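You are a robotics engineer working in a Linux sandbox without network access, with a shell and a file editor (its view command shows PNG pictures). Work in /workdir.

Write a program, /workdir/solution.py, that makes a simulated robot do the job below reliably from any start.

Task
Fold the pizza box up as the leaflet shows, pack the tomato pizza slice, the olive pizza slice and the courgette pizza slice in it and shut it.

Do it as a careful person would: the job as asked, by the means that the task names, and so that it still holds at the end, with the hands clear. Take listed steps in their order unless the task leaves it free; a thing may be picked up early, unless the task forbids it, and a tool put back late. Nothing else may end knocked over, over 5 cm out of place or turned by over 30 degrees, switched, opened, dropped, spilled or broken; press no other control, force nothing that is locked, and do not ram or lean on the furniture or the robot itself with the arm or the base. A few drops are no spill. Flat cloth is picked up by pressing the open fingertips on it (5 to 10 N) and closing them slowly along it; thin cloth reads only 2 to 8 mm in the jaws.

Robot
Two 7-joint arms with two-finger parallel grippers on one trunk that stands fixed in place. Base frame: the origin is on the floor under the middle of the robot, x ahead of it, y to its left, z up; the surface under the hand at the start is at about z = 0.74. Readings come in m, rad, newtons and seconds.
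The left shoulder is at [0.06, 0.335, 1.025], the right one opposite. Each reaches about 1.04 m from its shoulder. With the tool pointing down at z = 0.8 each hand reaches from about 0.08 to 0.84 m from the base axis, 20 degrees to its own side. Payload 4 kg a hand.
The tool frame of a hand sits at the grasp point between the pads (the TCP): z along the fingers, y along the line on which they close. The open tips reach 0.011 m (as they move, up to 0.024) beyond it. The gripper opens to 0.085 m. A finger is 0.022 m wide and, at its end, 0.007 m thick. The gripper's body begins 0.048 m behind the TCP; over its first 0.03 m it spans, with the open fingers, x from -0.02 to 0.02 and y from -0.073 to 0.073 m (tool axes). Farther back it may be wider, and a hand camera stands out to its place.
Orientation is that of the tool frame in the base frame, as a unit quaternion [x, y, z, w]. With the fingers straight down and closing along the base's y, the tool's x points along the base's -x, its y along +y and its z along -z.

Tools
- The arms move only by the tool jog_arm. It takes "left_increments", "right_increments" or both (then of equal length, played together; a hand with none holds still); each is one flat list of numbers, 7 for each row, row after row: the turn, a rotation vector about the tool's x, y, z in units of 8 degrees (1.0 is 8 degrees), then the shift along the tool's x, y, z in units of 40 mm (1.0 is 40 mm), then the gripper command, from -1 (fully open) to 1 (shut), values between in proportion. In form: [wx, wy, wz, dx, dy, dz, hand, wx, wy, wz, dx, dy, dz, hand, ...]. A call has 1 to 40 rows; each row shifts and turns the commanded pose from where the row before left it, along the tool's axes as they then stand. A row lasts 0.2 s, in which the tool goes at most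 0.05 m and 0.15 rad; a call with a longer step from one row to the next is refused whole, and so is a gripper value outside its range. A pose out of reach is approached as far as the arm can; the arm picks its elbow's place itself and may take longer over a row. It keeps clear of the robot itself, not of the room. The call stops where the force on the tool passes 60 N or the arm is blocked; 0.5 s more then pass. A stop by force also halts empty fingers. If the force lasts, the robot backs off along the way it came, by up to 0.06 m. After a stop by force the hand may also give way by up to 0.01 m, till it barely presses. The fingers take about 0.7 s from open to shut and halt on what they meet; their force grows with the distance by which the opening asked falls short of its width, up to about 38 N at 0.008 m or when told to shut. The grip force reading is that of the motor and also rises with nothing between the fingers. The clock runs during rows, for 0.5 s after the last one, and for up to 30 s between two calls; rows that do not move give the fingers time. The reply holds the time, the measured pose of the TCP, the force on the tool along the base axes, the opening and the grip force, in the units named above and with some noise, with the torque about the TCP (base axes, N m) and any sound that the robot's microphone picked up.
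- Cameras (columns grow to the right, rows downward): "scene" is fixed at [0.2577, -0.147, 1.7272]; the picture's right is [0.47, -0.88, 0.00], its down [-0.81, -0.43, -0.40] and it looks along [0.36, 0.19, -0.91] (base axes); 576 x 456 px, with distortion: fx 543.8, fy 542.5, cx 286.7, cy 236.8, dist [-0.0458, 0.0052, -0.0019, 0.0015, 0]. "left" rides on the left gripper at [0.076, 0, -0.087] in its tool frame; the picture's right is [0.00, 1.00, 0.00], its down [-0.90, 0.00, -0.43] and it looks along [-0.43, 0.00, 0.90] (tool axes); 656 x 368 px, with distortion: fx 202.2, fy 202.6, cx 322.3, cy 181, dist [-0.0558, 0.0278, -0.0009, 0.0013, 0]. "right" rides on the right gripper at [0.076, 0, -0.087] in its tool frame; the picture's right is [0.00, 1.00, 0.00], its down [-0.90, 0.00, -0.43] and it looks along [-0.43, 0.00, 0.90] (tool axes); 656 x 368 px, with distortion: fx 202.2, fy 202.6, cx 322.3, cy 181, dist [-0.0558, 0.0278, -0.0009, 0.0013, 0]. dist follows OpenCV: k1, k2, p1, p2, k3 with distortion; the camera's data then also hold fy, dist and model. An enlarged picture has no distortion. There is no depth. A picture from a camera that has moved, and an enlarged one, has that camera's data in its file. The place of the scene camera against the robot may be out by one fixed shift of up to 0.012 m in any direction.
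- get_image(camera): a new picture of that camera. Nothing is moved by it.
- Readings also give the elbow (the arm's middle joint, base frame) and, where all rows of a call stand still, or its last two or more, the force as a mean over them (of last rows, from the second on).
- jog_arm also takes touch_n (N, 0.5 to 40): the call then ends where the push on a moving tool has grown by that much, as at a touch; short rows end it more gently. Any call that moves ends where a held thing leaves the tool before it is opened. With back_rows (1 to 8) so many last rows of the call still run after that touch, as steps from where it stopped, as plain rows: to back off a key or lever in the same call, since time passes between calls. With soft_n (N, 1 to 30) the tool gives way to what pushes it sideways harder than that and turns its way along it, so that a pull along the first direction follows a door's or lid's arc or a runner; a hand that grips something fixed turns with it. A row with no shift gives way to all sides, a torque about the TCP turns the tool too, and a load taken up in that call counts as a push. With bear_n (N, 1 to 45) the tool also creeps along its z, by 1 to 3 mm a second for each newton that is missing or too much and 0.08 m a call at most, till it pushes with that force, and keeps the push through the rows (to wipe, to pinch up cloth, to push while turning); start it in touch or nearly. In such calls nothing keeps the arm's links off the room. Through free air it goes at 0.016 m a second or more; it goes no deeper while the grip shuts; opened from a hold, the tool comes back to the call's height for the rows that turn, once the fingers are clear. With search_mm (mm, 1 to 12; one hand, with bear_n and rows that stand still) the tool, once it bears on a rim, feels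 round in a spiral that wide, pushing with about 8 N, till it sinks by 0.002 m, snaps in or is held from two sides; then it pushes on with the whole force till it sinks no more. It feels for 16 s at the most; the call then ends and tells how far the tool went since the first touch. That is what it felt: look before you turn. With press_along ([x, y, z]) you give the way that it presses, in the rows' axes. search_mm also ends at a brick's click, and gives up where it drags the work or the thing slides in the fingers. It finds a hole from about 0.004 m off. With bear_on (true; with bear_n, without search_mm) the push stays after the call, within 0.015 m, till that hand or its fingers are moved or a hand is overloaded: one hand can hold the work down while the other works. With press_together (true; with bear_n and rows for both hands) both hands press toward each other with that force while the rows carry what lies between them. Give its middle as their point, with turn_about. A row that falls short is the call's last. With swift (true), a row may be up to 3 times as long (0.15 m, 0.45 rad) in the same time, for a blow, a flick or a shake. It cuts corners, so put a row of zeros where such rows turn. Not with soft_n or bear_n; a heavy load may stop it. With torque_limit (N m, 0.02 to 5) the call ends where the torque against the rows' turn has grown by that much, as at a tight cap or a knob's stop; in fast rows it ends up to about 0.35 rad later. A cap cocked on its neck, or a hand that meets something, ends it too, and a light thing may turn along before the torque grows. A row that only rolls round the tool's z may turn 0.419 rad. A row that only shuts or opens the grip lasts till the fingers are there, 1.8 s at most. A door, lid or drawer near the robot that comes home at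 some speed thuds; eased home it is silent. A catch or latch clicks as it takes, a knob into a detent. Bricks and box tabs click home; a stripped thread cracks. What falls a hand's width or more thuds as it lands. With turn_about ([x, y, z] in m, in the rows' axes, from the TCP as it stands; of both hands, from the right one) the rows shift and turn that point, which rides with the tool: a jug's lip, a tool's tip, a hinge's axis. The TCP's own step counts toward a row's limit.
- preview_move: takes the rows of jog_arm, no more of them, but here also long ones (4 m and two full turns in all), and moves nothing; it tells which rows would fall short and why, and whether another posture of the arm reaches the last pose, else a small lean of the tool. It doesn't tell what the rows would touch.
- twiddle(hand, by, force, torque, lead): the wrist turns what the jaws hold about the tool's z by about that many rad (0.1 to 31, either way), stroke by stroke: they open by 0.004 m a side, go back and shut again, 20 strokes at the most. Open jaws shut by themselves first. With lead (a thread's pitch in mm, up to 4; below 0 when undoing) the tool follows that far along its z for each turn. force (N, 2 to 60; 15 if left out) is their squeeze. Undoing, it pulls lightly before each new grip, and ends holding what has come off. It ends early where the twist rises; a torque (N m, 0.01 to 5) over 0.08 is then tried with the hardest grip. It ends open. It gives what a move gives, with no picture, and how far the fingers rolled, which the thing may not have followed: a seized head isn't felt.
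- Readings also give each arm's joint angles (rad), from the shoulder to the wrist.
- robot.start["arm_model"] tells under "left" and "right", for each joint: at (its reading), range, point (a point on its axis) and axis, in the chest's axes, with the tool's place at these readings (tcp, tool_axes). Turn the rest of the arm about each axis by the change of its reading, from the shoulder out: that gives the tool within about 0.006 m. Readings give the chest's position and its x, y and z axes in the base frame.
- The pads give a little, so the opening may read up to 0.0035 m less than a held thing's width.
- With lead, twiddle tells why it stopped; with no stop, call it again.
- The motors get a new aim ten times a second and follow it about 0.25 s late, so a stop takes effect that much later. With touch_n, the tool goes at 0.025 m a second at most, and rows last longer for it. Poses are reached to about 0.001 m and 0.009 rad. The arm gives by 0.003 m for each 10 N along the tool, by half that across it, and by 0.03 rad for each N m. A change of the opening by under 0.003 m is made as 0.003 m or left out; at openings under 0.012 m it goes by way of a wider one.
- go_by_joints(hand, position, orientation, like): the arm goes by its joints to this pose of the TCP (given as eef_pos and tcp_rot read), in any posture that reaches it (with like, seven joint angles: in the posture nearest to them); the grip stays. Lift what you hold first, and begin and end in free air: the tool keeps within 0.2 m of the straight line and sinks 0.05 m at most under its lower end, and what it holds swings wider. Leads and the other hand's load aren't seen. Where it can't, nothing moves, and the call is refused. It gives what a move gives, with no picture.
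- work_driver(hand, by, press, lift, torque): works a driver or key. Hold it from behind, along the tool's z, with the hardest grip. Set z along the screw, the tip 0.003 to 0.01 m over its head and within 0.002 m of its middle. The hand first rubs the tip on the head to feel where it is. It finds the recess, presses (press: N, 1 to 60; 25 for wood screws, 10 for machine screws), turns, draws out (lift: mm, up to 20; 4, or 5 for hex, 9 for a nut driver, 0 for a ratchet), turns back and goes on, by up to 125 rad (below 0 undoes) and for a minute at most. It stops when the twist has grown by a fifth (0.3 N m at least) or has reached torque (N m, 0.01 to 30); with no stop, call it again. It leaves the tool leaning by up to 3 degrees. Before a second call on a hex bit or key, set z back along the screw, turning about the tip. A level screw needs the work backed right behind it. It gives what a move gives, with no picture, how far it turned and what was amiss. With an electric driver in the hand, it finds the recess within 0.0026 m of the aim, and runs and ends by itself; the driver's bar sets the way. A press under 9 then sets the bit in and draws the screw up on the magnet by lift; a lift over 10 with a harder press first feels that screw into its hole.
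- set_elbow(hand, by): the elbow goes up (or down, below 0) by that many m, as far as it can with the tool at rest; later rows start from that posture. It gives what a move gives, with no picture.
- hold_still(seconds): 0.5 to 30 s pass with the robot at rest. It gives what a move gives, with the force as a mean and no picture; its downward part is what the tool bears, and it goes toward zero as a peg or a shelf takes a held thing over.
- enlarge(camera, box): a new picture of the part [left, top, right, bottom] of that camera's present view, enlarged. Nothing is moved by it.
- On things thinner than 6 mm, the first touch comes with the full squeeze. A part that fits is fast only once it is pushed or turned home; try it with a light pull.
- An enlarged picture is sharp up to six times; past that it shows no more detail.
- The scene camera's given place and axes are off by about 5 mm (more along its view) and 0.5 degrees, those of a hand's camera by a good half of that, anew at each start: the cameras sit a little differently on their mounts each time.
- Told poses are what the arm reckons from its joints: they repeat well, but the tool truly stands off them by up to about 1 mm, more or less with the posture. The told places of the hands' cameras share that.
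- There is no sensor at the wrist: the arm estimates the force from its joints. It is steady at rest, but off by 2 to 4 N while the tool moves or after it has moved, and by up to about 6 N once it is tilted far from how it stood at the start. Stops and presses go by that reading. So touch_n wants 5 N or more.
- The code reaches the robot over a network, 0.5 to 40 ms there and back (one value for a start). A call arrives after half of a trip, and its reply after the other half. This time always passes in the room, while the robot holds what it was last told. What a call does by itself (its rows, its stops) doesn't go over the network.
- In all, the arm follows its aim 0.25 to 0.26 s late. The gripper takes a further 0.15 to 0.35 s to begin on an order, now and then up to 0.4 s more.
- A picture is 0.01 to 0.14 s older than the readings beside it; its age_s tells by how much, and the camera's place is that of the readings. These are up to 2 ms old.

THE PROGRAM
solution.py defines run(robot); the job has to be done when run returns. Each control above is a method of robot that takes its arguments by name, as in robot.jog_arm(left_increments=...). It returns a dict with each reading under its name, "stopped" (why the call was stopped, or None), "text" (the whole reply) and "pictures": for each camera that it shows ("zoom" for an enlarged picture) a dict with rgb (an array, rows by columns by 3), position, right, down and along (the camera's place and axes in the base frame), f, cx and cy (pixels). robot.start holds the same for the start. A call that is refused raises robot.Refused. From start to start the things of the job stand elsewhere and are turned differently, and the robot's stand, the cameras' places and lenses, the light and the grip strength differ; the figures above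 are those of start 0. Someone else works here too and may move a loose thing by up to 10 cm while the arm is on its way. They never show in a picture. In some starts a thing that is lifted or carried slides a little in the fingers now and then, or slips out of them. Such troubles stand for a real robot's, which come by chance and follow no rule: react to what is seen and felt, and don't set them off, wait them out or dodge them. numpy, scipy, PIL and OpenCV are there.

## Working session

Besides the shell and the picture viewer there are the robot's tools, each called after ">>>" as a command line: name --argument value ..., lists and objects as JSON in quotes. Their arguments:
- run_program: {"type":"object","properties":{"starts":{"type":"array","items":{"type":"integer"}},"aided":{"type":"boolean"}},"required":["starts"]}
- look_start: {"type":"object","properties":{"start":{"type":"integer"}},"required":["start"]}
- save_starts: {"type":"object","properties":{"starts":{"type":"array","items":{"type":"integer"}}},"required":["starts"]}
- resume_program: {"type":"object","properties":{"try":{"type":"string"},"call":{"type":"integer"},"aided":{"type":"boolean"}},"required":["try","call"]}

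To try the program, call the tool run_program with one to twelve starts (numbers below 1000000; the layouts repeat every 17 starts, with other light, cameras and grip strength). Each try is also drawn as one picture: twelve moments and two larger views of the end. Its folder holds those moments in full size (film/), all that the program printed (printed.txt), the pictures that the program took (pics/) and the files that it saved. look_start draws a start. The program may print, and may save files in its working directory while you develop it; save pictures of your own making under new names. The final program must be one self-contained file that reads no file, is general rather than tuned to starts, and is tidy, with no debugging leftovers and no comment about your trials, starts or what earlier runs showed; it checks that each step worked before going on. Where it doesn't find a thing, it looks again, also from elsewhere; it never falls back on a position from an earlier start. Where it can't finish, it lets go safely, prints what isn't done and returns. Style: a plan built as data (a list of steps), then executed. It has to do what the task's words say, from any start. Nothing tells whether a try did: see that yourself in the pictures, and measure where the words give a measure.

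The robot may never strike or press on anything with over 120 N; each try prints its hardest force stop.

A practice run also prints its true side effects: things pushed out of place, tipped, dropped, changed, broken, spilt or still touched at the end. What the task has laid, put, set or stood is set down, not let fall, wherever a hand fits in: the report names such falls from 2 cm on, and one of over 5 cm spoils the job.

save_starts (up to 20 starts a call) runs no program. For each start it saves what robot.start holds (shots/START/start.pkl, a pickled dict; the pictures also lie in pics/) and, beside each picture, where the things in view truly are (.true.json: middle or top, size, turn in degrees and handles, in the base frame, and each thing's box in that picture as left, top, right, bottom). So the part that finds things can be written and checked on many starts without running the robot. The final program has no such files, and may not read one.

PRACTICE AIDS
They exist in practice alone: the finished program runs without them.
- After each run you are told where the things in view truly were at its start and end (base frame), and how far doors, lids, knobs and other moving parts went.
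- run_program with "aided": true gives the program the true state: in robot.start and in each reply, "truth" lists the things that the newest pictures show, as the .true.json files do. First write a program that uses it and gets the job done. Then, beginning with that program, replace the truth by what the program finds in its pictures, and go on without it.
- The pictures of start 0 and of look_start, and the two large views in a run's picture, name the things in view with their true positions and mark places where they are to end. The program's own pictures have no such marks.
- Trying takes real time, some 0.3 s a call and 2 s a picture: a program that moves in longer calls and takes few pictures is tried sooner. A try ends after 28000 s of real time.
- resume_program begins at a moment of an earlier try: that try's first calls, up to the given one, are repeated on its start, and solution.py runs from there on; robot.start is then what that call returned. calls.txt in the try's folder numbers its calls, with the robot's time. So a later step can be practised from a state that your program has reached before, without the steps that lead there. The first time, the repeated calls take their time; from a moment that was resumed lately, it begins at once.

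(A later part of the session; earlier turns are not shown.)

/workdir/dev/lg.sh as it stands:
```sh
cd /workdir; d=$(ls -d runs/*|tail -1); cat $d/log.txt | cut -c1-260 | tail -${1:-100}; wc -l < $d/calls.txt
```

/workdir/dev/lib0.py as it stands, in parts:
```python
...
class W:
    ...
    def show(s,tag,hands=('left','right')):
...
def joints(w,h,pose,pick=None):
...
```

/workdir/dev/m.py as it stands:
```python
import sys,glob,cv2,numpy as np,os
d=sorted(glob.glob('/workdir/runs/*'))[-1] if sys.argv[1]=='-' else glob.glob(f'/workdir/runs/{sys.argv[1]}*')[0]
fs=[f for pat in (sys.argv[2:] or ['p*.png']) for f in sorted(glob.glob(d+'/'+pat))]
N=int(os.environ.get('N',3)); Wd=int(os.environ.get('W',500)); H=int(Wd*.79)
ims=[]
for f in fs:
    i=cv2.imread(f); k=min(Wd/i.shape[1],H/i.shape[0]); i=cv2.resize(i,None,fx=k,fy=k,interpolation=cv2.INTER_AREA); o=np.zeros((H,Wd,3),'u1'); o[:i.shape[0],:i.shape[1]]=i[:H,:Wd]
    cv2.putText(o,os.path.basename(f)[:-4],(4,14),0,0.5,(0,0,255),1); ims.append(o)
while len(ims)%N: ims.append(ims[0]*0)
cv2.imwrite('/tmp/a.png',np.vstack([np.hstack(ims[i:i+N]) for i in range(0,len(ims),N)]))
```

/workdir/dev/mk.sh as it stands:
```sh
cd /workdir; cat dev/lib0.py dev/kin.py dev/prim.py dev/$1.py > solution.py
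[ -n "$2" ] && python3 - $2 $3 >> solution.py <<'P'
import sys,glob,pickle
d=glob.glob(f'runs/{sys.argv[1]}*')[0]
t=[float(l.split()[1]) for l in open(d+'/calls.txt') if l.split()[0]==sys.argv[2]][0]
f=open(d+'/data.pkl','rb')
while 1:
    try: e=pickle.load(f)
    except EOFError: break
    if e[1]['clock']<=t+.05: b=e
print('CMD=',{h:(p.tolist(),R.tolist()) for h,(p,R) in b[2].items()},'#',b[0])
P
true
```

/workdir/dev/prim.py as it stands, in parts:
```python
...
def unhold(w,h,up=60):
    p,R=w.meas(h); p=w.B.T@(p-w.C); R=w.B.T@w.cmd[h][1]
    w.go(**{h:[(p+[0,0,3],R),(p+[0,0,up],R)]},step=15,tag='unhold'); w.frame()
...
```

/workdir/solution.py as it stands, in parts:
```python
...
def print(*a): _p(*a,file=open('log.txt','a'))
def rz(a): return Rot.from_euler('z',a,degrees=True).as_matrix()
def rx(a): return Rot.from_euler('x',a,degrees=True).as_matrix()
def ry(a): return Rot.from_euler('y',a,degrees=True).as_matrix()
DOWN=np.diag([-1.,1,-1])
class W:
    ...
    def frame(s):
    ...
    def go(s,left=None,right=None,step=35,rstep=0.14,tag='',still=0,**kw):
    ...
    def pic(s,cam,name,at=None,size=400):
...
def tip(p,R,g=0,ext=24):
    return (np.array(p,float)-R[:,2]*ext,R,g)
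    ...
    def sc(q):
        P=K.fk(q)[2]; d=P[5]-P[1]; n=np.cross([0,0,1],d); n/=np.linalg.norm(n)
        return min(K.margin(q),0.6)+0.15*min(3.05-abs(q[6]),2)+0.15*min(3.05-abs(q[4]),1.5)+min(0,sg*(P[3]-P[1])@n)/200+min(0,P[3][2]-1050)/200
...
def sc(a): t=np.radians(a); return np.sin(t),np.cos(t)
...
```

>>> resume_program --try "019_start11" --call 71 --aided true

```text
start 11: the program ran to its end; ended at 247 s after 18 calls; force stops 0; side effects: pizza box is still touched; picture: runs/022_start11/film.png
truly, at the start (base frame, m): pizza box middle [0.589, 0.226, 0.741], turned 0.0 degrees; tomato pizza slice middle [0.524, -0.095, 0.762], turned -154.0 degrees; pizza box inside top [0.589, 0.227, 0.743], turned 0.0 degrees; olive pizza slice middle [0.555, -0.167, 0.762], turned -160.0 degrees; courgette pizza slice middle [0.585, -0.239, 0.762], turned -160.0 degrees; pizza board middle [0.555, -0.167, 0.746], turned -157.0 degrees; pizza box back wall middle [0.589, 0.333, 0.741], turned to -0.0 degrees (shut 90.0, open 0.0); pizza box left back ear middle [0.472, 0.332, 0.741], turned to 0.0 degrees (shut 90.0, open 0.0); pizza box left side middle [0.472, 0.225, 0.741], turned to 0.0 degrees (shut 90.0, open 0.0); pizza box lid middle [0.588, 0.435, 0.741], turned to 0.0 degrees (shut 90.0, open 0.0); pizza box left lid wing middle [0.482, 0.438, 0.741], turned to 0.0 degrees (shut 90.0, open 0.0); pizza box right back ear middle [0.706, 0.333, 0.741], turned to 0.0 degrees (shut 90.0, open 0.0); pizza box right side middle [0.706, 0.226, 0.741], turned to 0.0 degrees (shut 90.0, open 0.0); pizza box right lid wing middle [0.695, 0.439, 0.741], turned to 0.0 degrees (shut 90.0, open 0.0); pizza box front wall middle [0.59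, 0.118, 0.741], turned to -0.0 degrees (shut 90.0, open 0.0); pizza box left front ear middle [0.473, 0.118, 0.741], turned to -0.0 degrees (shut 90.0, open 0.0)
truly, at the end (base frame, m): pizza box middle [0.593, 0.226, 0.741], turned 0.0 degrees; tomato pizza slice middle [0.524, -0.095, 0.762], turned -154.0 degrees; pizza box inside top [0.593, 0.228, 0.743], turned 0.0 degrees; olive pizza slice middle [0.555, -0.167, 0.762], turned -160.0 degrees; courgette pizza slice middle [0.585, -0.239, 0.762], turned -160.0 degrees; pizza box back wall middle [0.592, 0.333, 0.741], turned to 0.0 degrees (shut 90.0, open 0.0); pizza box left back ear middle [0.529, 0.306, 0.767], turned to 84.7 degrees (shut 90.0, open 0.0); pizza box right back ear middle [0.656, 0.305, 0.768], turned to 88.3 degrees (shut 90.0, open 0.0); pizza box inner wall middle [0.594, 0.135, 0.803], turned to 34.0 degrees (shut 90.0, open 0.0); pizza box wall top middle [0.594, 0.114, 0.785], turned to 56.5 degrees (shut 90.0, open 0.0); pizza box left side middle [0.502, 0.225, 0.767], turned to 90.1 degrees (shut 90.0, open 0.0); pizza box right side middle [0.685, 0.227, 0.767], turned to 88.5 degrees (shut 90.0, open 0.0); pizza box front wall middle [0.594, 0.129, 0.762], turned to 52.0 degrees (shut 90.0, open 0.0); pizza box right front ear middle [0.656, 0.146, 0.768], turned to 86.2 degrees (shut 90.0, open 0.0); pizza box left front ear middle [0.531, 0.146, 0.767], turned to 87.5 degrees (shut 90.0, open 0.0); pizza box lid middle [0.592, 0.435, 0.741], turned to -0.0 degrees (shut 90.0, open 0.0)
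truly, parts that move: pizza box back wall turns from 90 (shut) to 0 (open) degrees: -0 at the start, -0 to -0 on the way, 0 at the end; pizza box left back ear turns from 90 (shut) to 0 (open) degrees: 0 at the start, -56.6 to 163.2 on the way, 84.7 at the end; pizza box left side turns from 90 (shut) to 0 (open) degrees: 0 at the start, 0 to 154.1 on the way, 90.1 at the end; pizza box lid turns from 90 (shut) to 0 (open) degrees: 0 at the start, 0 to 0 on the way, -0 at the end; pizza box left lid wing turns from 90 (shut) to 0 (open) degrees: 0 at the start, 0 to 0.1 on the way, 0.1 at the end; pizza box right back ear turns from 90 (shut) to 0 (open) degrees: 0 at the start, -41.6 to 170 on the way, 88.3 at the end; pizza box right side turns from 90 (shut) to 0 (open) degrees: 0 at the start, 0 to 150.2 on the way, 88.5 at the end; pizza box right lid wing turns from 90 (shut) to 0 (open) degrees: 0 at the start, 0 to 0.1 on the way, 0.1 at the end
```

```bash
cd /workdir; sh dev/lg.sh 120; N=2 W=560 python3 dev/m.py -
```

```text
226 r(-90, 72, 0) l: e4.3,2.6,19.5 F-2.7,5.8,33.1 r: e0.5,-2.1,0.3 F-1.1,-4.2,0.9  | fw=90.5 iw=25.1 lbe=84.7 lfe=90.1 ls=89.0 rbe=88.3 rfe=90.1 rs=87.1 wt=11.3 box=593,226,1.0,0
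228 r(-78, 67, 0) l: e4.3,3.5,19.5 F-1.5,6.8,33.1 r: e1.8,-2.8,2.4 F-1.7,-5.0,2.7  | fw=90.6 iw=35.6 lfe=91.4 ls=88.9 rfe=91.4 rs=87.0 wt=23.7
229 r(-70, 60, 0) l: e4.4,1.6,19.5 r0.8 F-2.1,5.0,33.0 r: e1.1,-1.1,2.8 F-1.0,-0.9,1.8  | iw=35.5 wt=42.1
231 r(-66, 54, 0) l: e4.3,-1.3,19.5 r1.1 F0.1,0.5,32.2 r: e1.1,-1.7,3.5 F1.3,-0.5,1.9  | iw=35.4 rfe=91.5 wt=51.7
232 r(-64, 46, 0) l: e4.3,-1.3,19.5 r1.1 F0.3,0.7,32.0 r: e1.5,-0.8,7.6 F0.1,-2.7,8.7  | iw=32.5 rfe=92.4 rs=87.1 wt=62.5
234 r(-64, 38, 0) l: e4.3,-1.3,19.5 r1.1 F0.1,0.5,32.0 r: e0.7,1.5,6.6 F1.4,0.3,7.3  | fw=90.5 iw=31.4 lfe=91.2 ls=89.3 rfe=92.9 rs=89.3 wt=89.9
236 r(-65, 31, 0) l: e4.3,-1.3,19.5 r1.1 F0.2,0.7,32.1 r: e0.4,3.5,8.0 F-0.4,2.9,9.3  | iw=34.5 lfe=90.4 ls=90.1 rfe=91.9 rs=90.3 wt=97.9
237 r(-63, 24, 0) l: e4.3,-1.3,19.5 r1.1 F0.3,0.6,32.0 r: e-0.3,3.1,5.0 F1.1,5.1,5.7  | iw=48.3 lfe=90.0 rfe=90.7 wt=98.2
238 r(-68, 18, 0) l: e4.3,-4.2,19.5 r1.3 F1.2,-2.7,31.7 r: e-1.0,5.0,6.2 F1.8,6.2,6.6  | fw=90.3 iw=58.8 lfe=89.8 rfe=89.8
240 r(-74, 15, 0) l: e4.3,-6.1,19.5 r1.5 F2.0,-5.8,31.4 r: e-1.1,9.4,9.2 r1.2 F0.8,13.0,8.3  | fw=89.1 iw=61.4 lfe=89.6 rfe=89.6 wt=97.4
241 r(-79, 12, 0) l: e4.3,-8.1,19.5 r1.7 F2.6,-9.0,31.2 r: e-1.6,13.4,11.9 r2.0 F5.5,18.9,8.3  | fw=88.8 iw=62.2 lfe=89.5 rfe=89.5 wt=97.2 box=593,226,0.0,0
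243 r(-84, 10, -2) l: e4.1,-10.2,19.4 r2.0 F3.4,-12.7,31.0 r: e-2.1,17.8,14.2 r2.8 F8.1,24.7,7.8  | iw=62.6 wt=96.9
247 rel l: e4.1,-1.6,19.5 r1.1 F0.7,0.5,32.5 r: e0.2,0.1,1.1 F-1.9,3.5,0.7  | fw=52.0 iw=34.0 lfe=87.5 rfe=86.2 rs=88.5 wt=56.5
89
```

View /tmp/a.png

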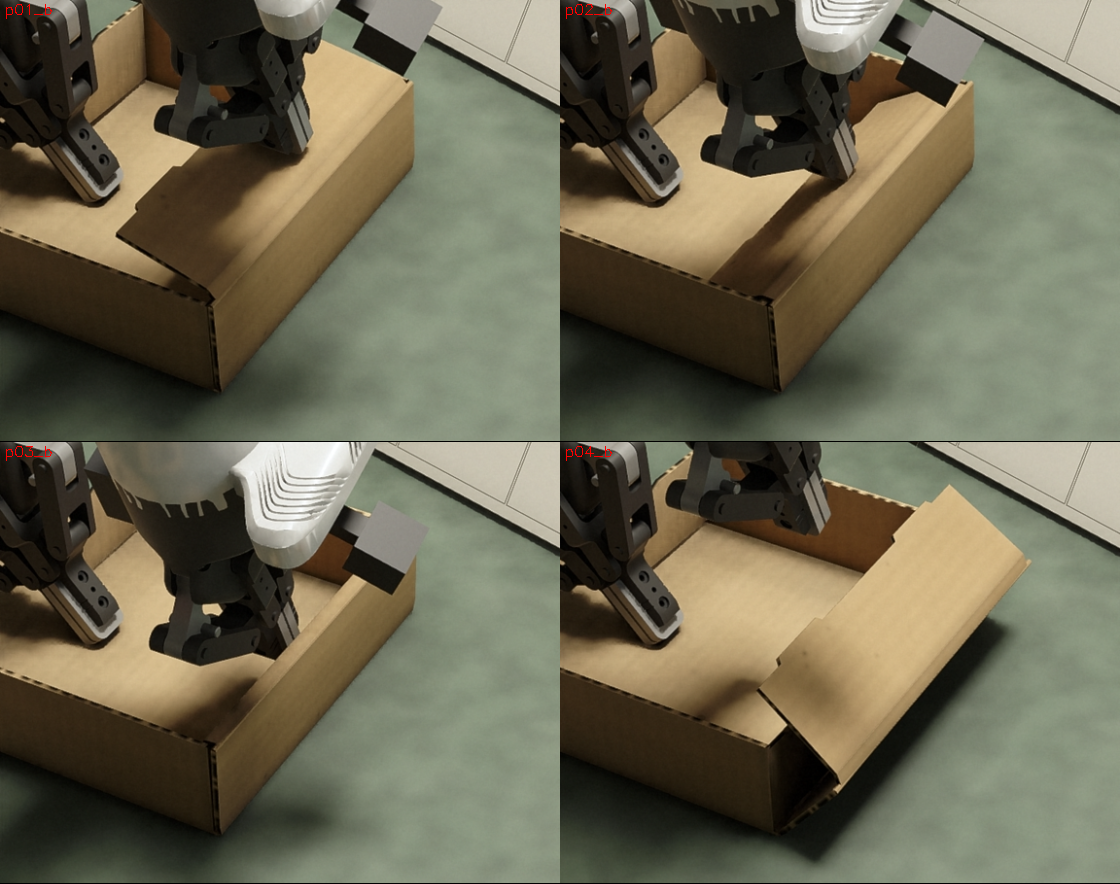

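```bash
cd /workdir
awk '$2>232 && $2<242' runs/022*/calls.txt
cat > dev/e14.py <<'E'
def snd(w):
    for l in w.last['text'].split('\n'):
        if 'ound' in l or 'lick' in l: print(l)
def run(robot):
    w=W(robot); w.frame()
    p=w.B.T@(w.cmd['left'][0]-w.C); RH=w.B.T@w.cmd['left'][1]
    H=lambda v=(0,0,0):[(p+v,RH,0)]
    def C(y,z,lam):
        R=rx(lam)@ry(-20)@rz(90)@DOWN; s,c=sc(lam)
        return tip([10,y+11*c-2.4*s,z+11*s+2.4*c],R)
    P=[([(-57,19,0),(-54,12,0)],0),([(-62,13,0)],3),([(-68,16,0)],5),([(-74,20,0)],7),([(-80,23,-2)],9),([(-85,23,-3)],9),([(-84,12,-3)],8),([(-83,4,-3)],7),([(-82,-3,-3)],6),([(-82,-10,-3)],6)]
    for i,(Q,hy) in enumerate(P):
        r=w.go(right=[C(*q) for q in Q],left=H((0,hy,0)),step=3,rstep=.05,tag=f'r{Q[-1]}',still=2); snd(w)
        if r['stopped']: break
    w.pic('scene','b',[0,-70,40],260)
    w.go(right=[C(-72,5,0),C(-50,25,0),C(-50,90,0)],left=H(),step=6,tag='rel',still=2); snd(w)
    w.pic('scene','b',[0,-70,40],260)
E
sh dev/mk.sh e14 022 $(awk '$2>236.5 && $2<237.9 {print $1; exit}' runs/022*/calls.txt); tail -1 solution.py | rev | cut -c1-30 | rev
```

```text
78 232.5 s jog_arm
79 234.0 s jog_arm
80 234.0 s enlarge
81 235.5 s jog_arm
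82 237.0 s jog_arm
83 238.5 s jog_arm
84 240.0 s jog_arm
85 241.3 s jog_armbash: rev: command not found
bash: rev: command not found
```

>>> resume_program --try "022_start11" --call 82 --aided true

```text
start 11: the program ran to its end; ended at 257 s after 14 calls; force stops 0; side effects: pizza box is still touched; picture: runs/023_start11/film.png
truly, at the start (base frame, m): pizza box middle [0.589, 0.226, 0.741], turned 0.0 degrees; tomato pizza slice middle [0.524, -0.095, 0.762], turned -154.0 degrees; pizza box inside top [0.589, 0.227, 0.743], turned 0.0 degrees; olive pizza slice middle [0.555, -0.167, 0.762], turned -160.0 degrees; courgette pizza slice middle [0.585, -0.239, 0.762], turned -160.0 degrees; pizza board middle [0.555, -0.167, 0.746], turned -157.0 degrees; pizza box back wall middle [0.589, 0.333, 0.741], turned to -0.0 degrees (shut 90.0, open 0.0); pizza box left back ear middle [0.472, 0.332, 0.741], turned to 0.0 degrees (shut 90.0, open 0.0); pizza box left side middle [0.472, 0.225, 0.741], turned to 0.0 degrees (shut 90.0, open 0.0); pizza box lid middle [0.588, 0.435, 0.741], turned to 0.0 degrees (shut 90.0, open 0.0); pizza box left lid wing middle [0.482, 0.438, 0.741], turned to 0.0 degrees (shut 90.0, open 0.0); pizza box right back ear middle [0.706, 0.333, 0.741], turned to 0.0 degrees (shut 90.0, open 0.0); pizza box right side middle [0.706, 0.226, 0.741], turned to 0.0 degrees (shut 90.0, open 0.0); pizza box right lid wing middle [0.695, 0.439, 0.741], turned to 0.0 degrees (shut 90.0, open 0.0); pizza box front wall middle [0.59, 0.118, 0.741], turned to -0.0 degrees (shut 90.0, open 0.0); pizza box left front ear middle [0.473, 0.118, 0.741], turned to -0.0 degrees (shut 90.0, open 0.0)
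truly, at the end (base frame, m): pizza box middle [0.593, 0.226, 0.741], turned 0.0 degrees; tomato pizza slice middle [0.524, -0.095, 0.762], turned -154.0 degrees; pizza box inside top [0.593, 0.227, 0.743], turned 0.0 degrees; pizza box back wall middle [0.592, 0.333, 0.742], turned to 0.0 degrees (shut 90.0, open 0.0); pizza box left back ear middle [0.529, 0.306, 0.767], turned to 84.7 degrees (shut 90.0, open 0.0); pizza box right back ear middle [0.656, 0.305, 0.768], turned to 88.3 degrees (shut 90.0, open 0.0); pizza box inner wall middle [0.593, 0.135, 0.802], turned to 37.0 degrees (shut 90.0, open 0.0); pizza box wall top middle [0.594, 0.114, 0.785], turned to 56.4 degrees (shut 90.0, open 0.0); pizza box left side middle [0.501, 0.225, 0.767], turned to 90.1 degrees (shut 90.0, open 0.0); pizza box right side middle [0.685, 0.226, 0.767], turned to 88.5 degrees (shut 90.0, open 0.0); pizza box front wall middle [0.594, 0.128, 0.762], turned to 52.0 degrees (shut 90.0, open 0.0); pizza box right front ear middle [0.656, 0.146, 0.768], turned to 86.2 degrees (shut 90.0, open 0.0); pizza box left front ear middle [0.531, 0.146, 0.767], turned to 87.4 degrees (shut 90.0, open 0.0); pizza box lid middle [0.592, 0.435, 0.742], turned to -0.0 degrees (shut 90.0, open 0.0); pizza box left lid wing middle [0.485, 0.437, 0.742], turned to 0.1 degrees (shut 90.0, open 0.0); pizza box lid flap middle [0.591, 0.532, 0.741], turned to 0.0 degrees (shut 90.0, open 0.0)
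truly, parts that move: pizza box back wall turns from 90 (shut) to 0 (open) degrees: -0 at the start, -0 to -0 on the way, 0 at the end; pizza box left back ear turns from 90 (shut) to 0 (open) degrees: 0 at the start, 0 to 84.7 on the way, 84.7 at the end; pizza box left side turns from 90 (shut) to 0 (open) degrees: 0 at the start, 0 to 90.1 on the way, 90.1 at the end; pizza box lid turns from 90 (shut) to 0 (open) degrees: 0 at the start, 0 to 0 on the way, -0 at the end; pizza box left lid wing turns from 90 (shut) to 0 (open) degrees: 0 at the start, 0 to 0.1 on the way, 0.1 at the end; pizza box right back ear turns from 90 (shut) to 0 (open) degrees: 0 at the start, 0 to 88.3 on the way, 88.3 at the end; pizza box right side turns from 90 (shut) to 0 (open) degrees: 0 at the start, 0 to 90.3 on the way, 88.5 at the end; pizza box right lid wing turns from 90 (shut) to 0 (open) degrees: 0 at the start, 0 to 0 on the way, 0 at the end
```

```bash
cd /workdir; sh dev/lg.sh 120; N=2 W=560 python3 dev/m.py -
```

```text
239 r(-54, 12, 0) l: e4.3,-1.3,19.5 r1.1 F0.3,0.6,32.3 r: e0.1,2.3,3.3 F0.7,2.3,3.4  | fw=90.4 iw=50.5 lbe=84.7 lfe=89.9 ls=90.1 rbe=88.3 rfe=89.9 rs=90.3 wt=97.7 box=593,226,1.0,0
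241 r(-62, 13, 0) l: e4.3,-4.2,19.5 r1.3 F0.9,-2.5,31.9 r: e-1.5,3.5,0.4 F0.7,6.3,-1.3  | fw=90.1 iw=59.8 lfe=89.7 rfe=89.7 wt=97.6
242 r(-68, 16, 0) l: e4.4,-6.1,19.5 r1.5 F1.9,-5.8,31.6 r: e-2.7,6.5,0.4 r0.9 F-0.9,9.4,-1.8  | fw=88.8 iw=62.6 lfe=89.5 rfe=89.6 wt=96.8 box=593,226,0.0,0
244 r(-74, 20, 0) l: e4.4,-8.1,19.5 r1.7 F2.6,-9.0,31.2 r: e-4.6,10.3,1.1 r1.4 F-0.6,16.7,-2.8  | iw=63.0 rfe=89.5 wt=96.6
245 r(-80, 23, -2) l: e4.3,-10.1,19.4 r1.9 F3.6,-12.3,31.1 r: e-5.9,14.0,2.1 r2.0 F1.1,20.4,-3.1  | iw=63.5 wt=96.2
246 r(-85, 23, -3) l: e4.1,-10.4,19.4 r2.0 F1.9,-12.6,31.5 r: e-6.9,17.4,4.6 r2.4 F3.3,25.0,-1.7  | iw=64.0 wt=95.9
248 r(-84, 12, -3) l: e4.0,-9.5,19.4 r1.8 F3.3,-10.8,30.7 r: e-7.0,16.5,15.5 r1.9 F-3.1,17.6,13.1  | iw=64.2 wt=95.8
249 r(-83, 4, -3) l: e4.1,-8.5,19.4 r1.7 F1.7,-9.4,31.1 r: e-5.7,17.0,18.7 r2.2 F-1.6,19.3,16.6  | wt=95.7
251 r(-82, -3, -3) l: e4.0,-7.6,19.5 r1.6 F2.4,-7.7,31.0 r: e-4.9,18.0,20.7 r2.4 F-2.8,20.0,19.8  | iw=64.6 wt=95.5
252 r(-82, -10, -3) l: e4.0,-7.6,19.5 r1.6 F2.4,-7.8,30.9 r: e-4.4,19.4,22.9 r2.7 F-3.0,21.3,20.7  | iw=65.3 wt=95.0
257 rel l: e3.8,-2.0,19.6 r1.0 F-1.1,0.0,32.6 r: e0.2,-0.3,-0.1 F-0.7,2.2,0.4  | fw=52.0 iw=37.0 lfe=87.4 rfe=86.2 rs=88.5 wt=56.4
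96
```

View /tmp/a.png

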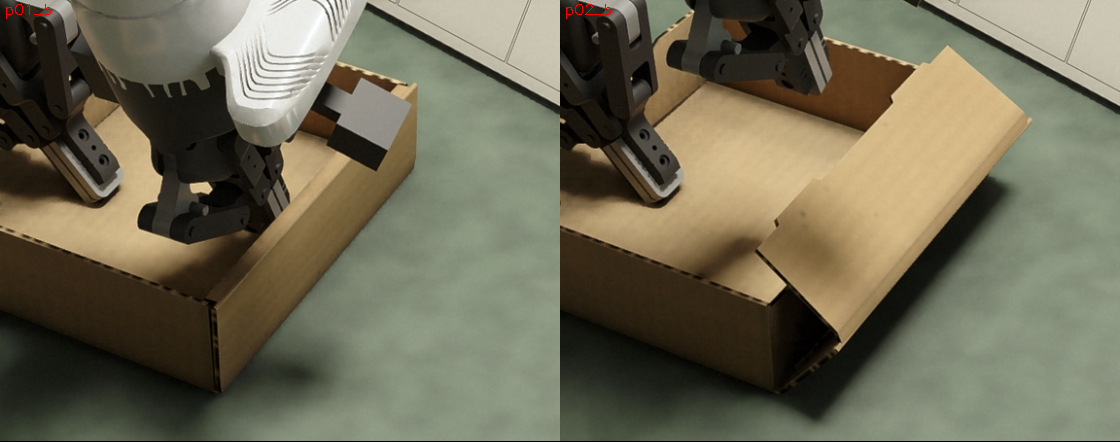

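```bash
cd /workdir
cat > dev/e15.py <<'E'
def snd(w):
    for l in w.last['text'].split('\n'):
        if 'ound' in l or 'lick' in l: print(l)
def run(robot):
    w=W(robot); w.frame()
    p=w.B.T@(w.cmd['left'][0]-w.C); RH=w.B.T@w.cmd['left'][1]
    H=lambda v=(0,0,0):[(p+v,RH,0)]
    def C(y,z,lam):
        R=rx(lam)@ry(-15)@rz(90)@DOWN; s,c=sc(lam)
        return tip([-30,y+11*c-1.8*s,z+11*s+1.8*c],R)
    P=[([(-190,55,20),(-150,58,20),(-125,66,10),(-105,72,5),(-90,72,0),(-78,67,0)],-5),([(-70,60,0),(-66,54,0)],0),([(-52,55,0)],0),([(-50,46,0),(-52,38,0)],0),([(-56,30,0)],0),([(-63,22,0)],3),([(-72,17,0)],5),([(-81,12,-2)],7),([(-82,0,-2)],6),([(-83,-24,-2)],6)]
    for i,(Q,hy) in enumerate(P):
        r=w.go(right=[C(*q) for q in Q],left=H((0,hy,0)),step=8 if i==0 else 3,rstep=.05,tag=f'r{Q[-1]}',still=2); snd(w)
        if r['stopped']: break
    w.pic('scene','b',[0,-70,40],260)
    unhold(w,'left',100); w.show('')
    RL=rz(-90)@DOWN
    RL=rx(-15)@ry(8)@rz(-90)@DOWN
    joints(w,'left',tip([60,20,130],RL))
    w.go(left=[tip([60,-75,90],RL),tip([60,-75,66],RL)],tag='above',still=2)
    for z in (55,50,45,40,35,30):
        w.go(left=[tip([60,-75,z],RL)],step=3,tag=f'z{z}',still=2); snd(w)
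    w.pic('scene','b',[0,-70,40],260)
    w.go(left=[tip([60,-75,100],RL)],step=6,tag='up',still=2); snd(w)
    w.go(right=[C(-72,5,0),C(-50,25,0),C(-50,90,0)],step=6,tag='rel',still=2); snd(w)
    w.pic('scene','b',[0,-70,40],260)
E
sh dev/mk.sh e15 019 71
```

```text
(no output)
```

>>> resume_program --try "019_start11" --call 71 --aided true

```text
start 11: the program ran to its end; ended at 275 s after 25 calls; force stops 0; side effects: none; picture: runs/024_start11/film.png
truly, at the start (base frame, m): pizza box middle [0.589, 0.226, 0.741], turned 0.0 degrees; tomato pizza slice middle [0.524, -0.095, 0.762], turned -154.0 degrees; pizza box inside top [0.589, 0.227, 0.743], turned 0.0 degrees; olive pizza slice middle [0.555, -0.167, 0.762], turned -160.0 degrees; courgette pizza slice middle [0.585, -0.239, 0.762], turned -160.0 degrees; pizza board middle [0.555, -0.167, 0.746], turned -157.0 degrees; pizza box back wall middle [0.589, 0.333, 0.741], turned to -0.0 degrees (shut 90.0, open 0.0); pizza box left back ear middle [0.472, 0.332, 0.741], turned to 0.0 degrees (shut 90.0, open 0.0); pizza box left side middle [0.472, 0.225, 0.741], turned to 0.0 degrees (shut 90.0, open 0.0); pizza box lid middle [0.588, 0.435, 0.741], turned to 0.0 degrees (shut 90.0, open 0.0); pizza box left lid wing middle [0.482, 0.438, 0.741], turned to 0.0 degrees (shut 90.0, open 0.0); pizza box right back ear middle [0.706, 0.333, 0.741], turned to 0.0 degrees (shut 90.0, open 0.0); pizza box right side middle [0.706, 0.226, 0.741], turned to 0.0 degrees (shut 90.0, open 0.0); pizza box right lid wing middle [0.695, 0.439, 0.741], turned to 0.0 degrees (shut 90.0, open 0.0); pizza box front wall middle [0.59, 0.118, 0.741], turned to -0.0 degrees (shut 90.0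, open 0.0); pizza box left front ear middle [0.473, 0.118, 0.741], turned to -0.0 degrees (shut 90.0, open 0.0)
truly, at the end (base frame, m): pizza box middle [0.594, 0.189, 0.742], turned 3.0 degrees; tomato pizza slice middle [0.524, -0.095, 0.762], turned -154.0 degrees; pizza box inside top [0.594, 0.191, 0.743], turned 3.0 degrees; olive pizza slice middle [0.555, -0.167, 0.762], turned -160.0 degrees; pizza box inner wall middle [0.599, 0.091, 0.801], turned to 35.5 degrees (shut 90.0, open 0.0); pizza box right front ear middle [0.661, 0.113, 0.768], turned to 85.9 degrees (shut 90.0, open 0.0); pizza box wall top middle [0.6, 0.072, 0.781], turned to 56.2 degrees (shut 90.0, open 0.0); pizza box right side middle [0.686, 0.194, 0.767], turned to 88.5 degrees (shut 90.0, open 0.0); pizza box front wall middle [0.599, 0.09, 0.759], turned to 44.3 degrees (shut 90.0, open 0.0); pizza box left side middle [0.503, 0.184, 0.767], turned to 90.2 degrees (shut 90.0, open 0.0); pizza box left front ear middle [0.536, 0.106, 0.767], turned to 87.0 degrees (shut 90.0, open 0.0); pizza box left back ear middle [0.527, 0.267, 0.767], turned to 84.4 degrees (shut 90.0, open 0.0); pizza box right back ear middle [0.653, 0.272, 0.768], turned to 88.1 degrees (shut 90.0, open 0.0); pizza box back wall middle [0.588, 0.296, 0.741], turned to -0.0 degrees (shut 90.0, open 0.0); box leaflet middle [0.877, 0.151, 0.873], turned -106.0 degrees; pizza box lid middle [0.582, 0.398, 0.741], turned to -0.0 degrees (shut 90.0, open 0.0)
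truly, parts that move: pizza box back wall turns from 90 (shut) to 0 (open) degrees: -0 at the start, -0 to -0 on the way, -0 at the end; pizza box left back ear turns from 90 (shut) to 0 (open) degrees: 0 at the start, 0 to 84.7 on the way, 84.4 at the end; pizza box left side turns from 90 (shut) to 0 (open) degrees: 0 at the start, 0 to 90.8 on the way, 90.2 at the end; pizza box lid turns from 90 (shut) to 0 (open) degrees: 0 at the start, 0 to 0 on the way, -0 at the end; pizza box left lid wing turns from 90 (shut) to 0 (open) degrees: 0 at the start, 0 to 0.1 on the way, 0.1 at the end; pizza box right back ear turns from 90 (shut) to 0 (open) degrees: 0 at the start, 0 to 88.3 on the way, 88.1 at the end; pizza box right side turns from 90 (shut) to 0 (open) degrees: 0 at the start, 0 to 91 on the way, 88.5 at the end; pizza box right lid wing turns from 90 (shut) to 0 (open) degrees: 0 at the start, 0 to 0 on the way, 0 at the end
```

```bash
cd /workdir; sh dev/lg.sh 120; N=3 W=560 python3 dev/m.py -
```

```text
227 r(-78, 67, 0) l: e4.2,3.5,19.5 F-1.0,6.3,32.9 r: e1.5,-3.0,2.6 F0.4,-3.2,3.0  | fw=90.6 iw=35.6 lbe=84.7 lfe=91.5 ls=88.9 rbe=88.3 rfe=91.5 rs=87.0 wt=24.2 box=593,226,1.0,0
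229 r(-66, 54, 0) l: e4.2,-1.3,19.5 r1.0 F0.5,0.4,32.0 r: e0.5,-1.0,3.4 F-0.7,-1.2,3.5  | iw=35.3 rfe=91.6 wt=52.6
231 r(-52, 55, 0) l: e4.3,-1.3,19.5 r1.0 F0.3,0.3,32.1 r: e0.5,-1.2,2.0 F1.1,0.5,1.2  | fw=90.5 iw=33.6 rfe=91.8 wt=55.3
233 r(-52, 38, 0) l: e4.3,-1.3,19.5 r1.0 F0.5,0.4,32.1 r: e0.4,0.5,3.8 F0.9,0.1,5.1  | iw=33.3 lfe=90.0 rfe=92.8 rs=88.6 wt=82.7
235 r(-56, 30, 0) l: e4.3,-1.3,19.5 r1.0 F0.4,0.4,32.1 r: e-0.2,1.4,3.9 F1.0,3.2,4.0  | fw=90.3 iw=34.1 lfe=89.8 ls=90.0 rfe=91.9 rs=90.2 wt=96.9
236 r(-63, 22, 0) l: e4.3,-4.2,19.5 r1.3 F-0.4,-3.2,32.0 r: e-0.2,2.9,5.1 F0.4,3.6,4.5  | fw=90.2 iw=51.3 rfe=90.5 wt=98.0
238 r(-72, 17, 0) l: e4.3,-6.1,19.4 r1.5 F0.2,-6.5,31.8 r: e-1.0,7.0,7.5 r1.3 F1.8,12.6,6.1  | fw=89.0 iw=61.6 lfe=89.6 rfe=89.6 wt=97.4
240 r(-81, 12, -2) l: e4.1,-8.1,19.4 r1.7 F2.8,-9.4,31.1 r: e-1.2,15.1,12.6 r2.3 F3.6,24.1,9.8  | fw=88.8 iw=62.5 lfe=89.5 rfe=89.5 wt=97.0
242 r(-82, 0, -2) l: e4.0,-7.2,19.5 r1.6 F2.2,-8.3,31.0 r: e-1.9,17.0,22.2 r2.6 F1.3,19.9,20.9  | iw=62.9 wt=96.7
245 r(-83, -24, -2) l: e4.5,-7.0,19.7 r2.0 F1.0,0.7,3.1 r: e-3.4,25.1,29.1 r3.4 F0.3,2.6,-0.8  STOP stopped in row 11 (right hand): the arm was blocked; the commanded pose is now the measured one stops so far=1 | iw=62.1 rfe=89.6 wt=96.3 box=593,225,1.0,0
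247 unhold l: e3.6,-3.4,19.2 r1.7 F1.0,1.8,-0.6  stops so far=1 | fw=51.8 iw=35.2 lbe=84.4 lfe=87.3 rfe=86.2 rs=88.6 wt=56.3 box=594,190,3.0,0
247  l: e3.4,-3.6,19.2 r1.7 F1.1,1.7,-0.6 r: e-1.9,23.5,29.2 r3.2 F-0.5,-0.2,-1.7  stops so far=1 | 
256 joints l: e0.5,0.1,-0.2 F0.9,1.0,-1.0  stops so far=1 | 
258 above l: e0.7,-0.5,0.3 F1.3,0.2,-0.4  stops so far=1 | fw=43.1 iw=43.4 lfe=86.5 ls=89.8 rfe=85.9 rs=88.5 wt=70.1 box=595,190,3.0,0
259 z55 l: e0.9,0.6,3.7 F-1.0,1.4,6.2  stops so far=1 | fw=41.2 iw=47.2 lfe=86.8 ls=90.3 rfe=87.0 rs=90.2 wt=74.7
261 z50 l: e0.8,0.7,8.0 F-3.2,3.7,13.2  stops so far=1 | fw=41.1 iw=47.9 lfe=87.3 ls=90.7 rfe=87.3 rs=90.7
262 z45 l: e0.8,0.5,12.7 F-5.3,4.5,19.0  stops so far=1 | iw=49.2 lfe=87.4 ls=90.8 rfe=87.4 rs=90.8 wt=73.7
263 z40 l: e0.8,0.4,17.5 F-7.0,4.6,25.8  stops so far=1 | fw=41.0 iw=51.7 ls=90.7 wt=71.4
264 z35 l: e0.9,-0.1,22.0 F-10.0,5.9,33.0  stops so far=1 | fw=40.9 iw=54.1 lfe=87.5 rfe=87.5 rs=90.9 wt=69.4
266 z30 l: e1.0,-0.5,26.8 F-12.0,6.8,38.6  stops so far=1 | fw=40.7 iw=55.7 lfe=87.7 rfe=87.6 rs=91.0 wt=68.0
269 up l: e0.1,-0.4,-0.1 F-0.2,1.3,-0.8  stops so far=1 | fw=44.3 iw=35.5 lfe=87.0 ls=90.2 rfe=85.9 rs=88.5 wt=56.2 box=594,189,3.0,0
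275 rel r: e-4.7,18.3,28.7 r3.2 F0.7,2.7,-1.8  stops so far=1 | 
96
```

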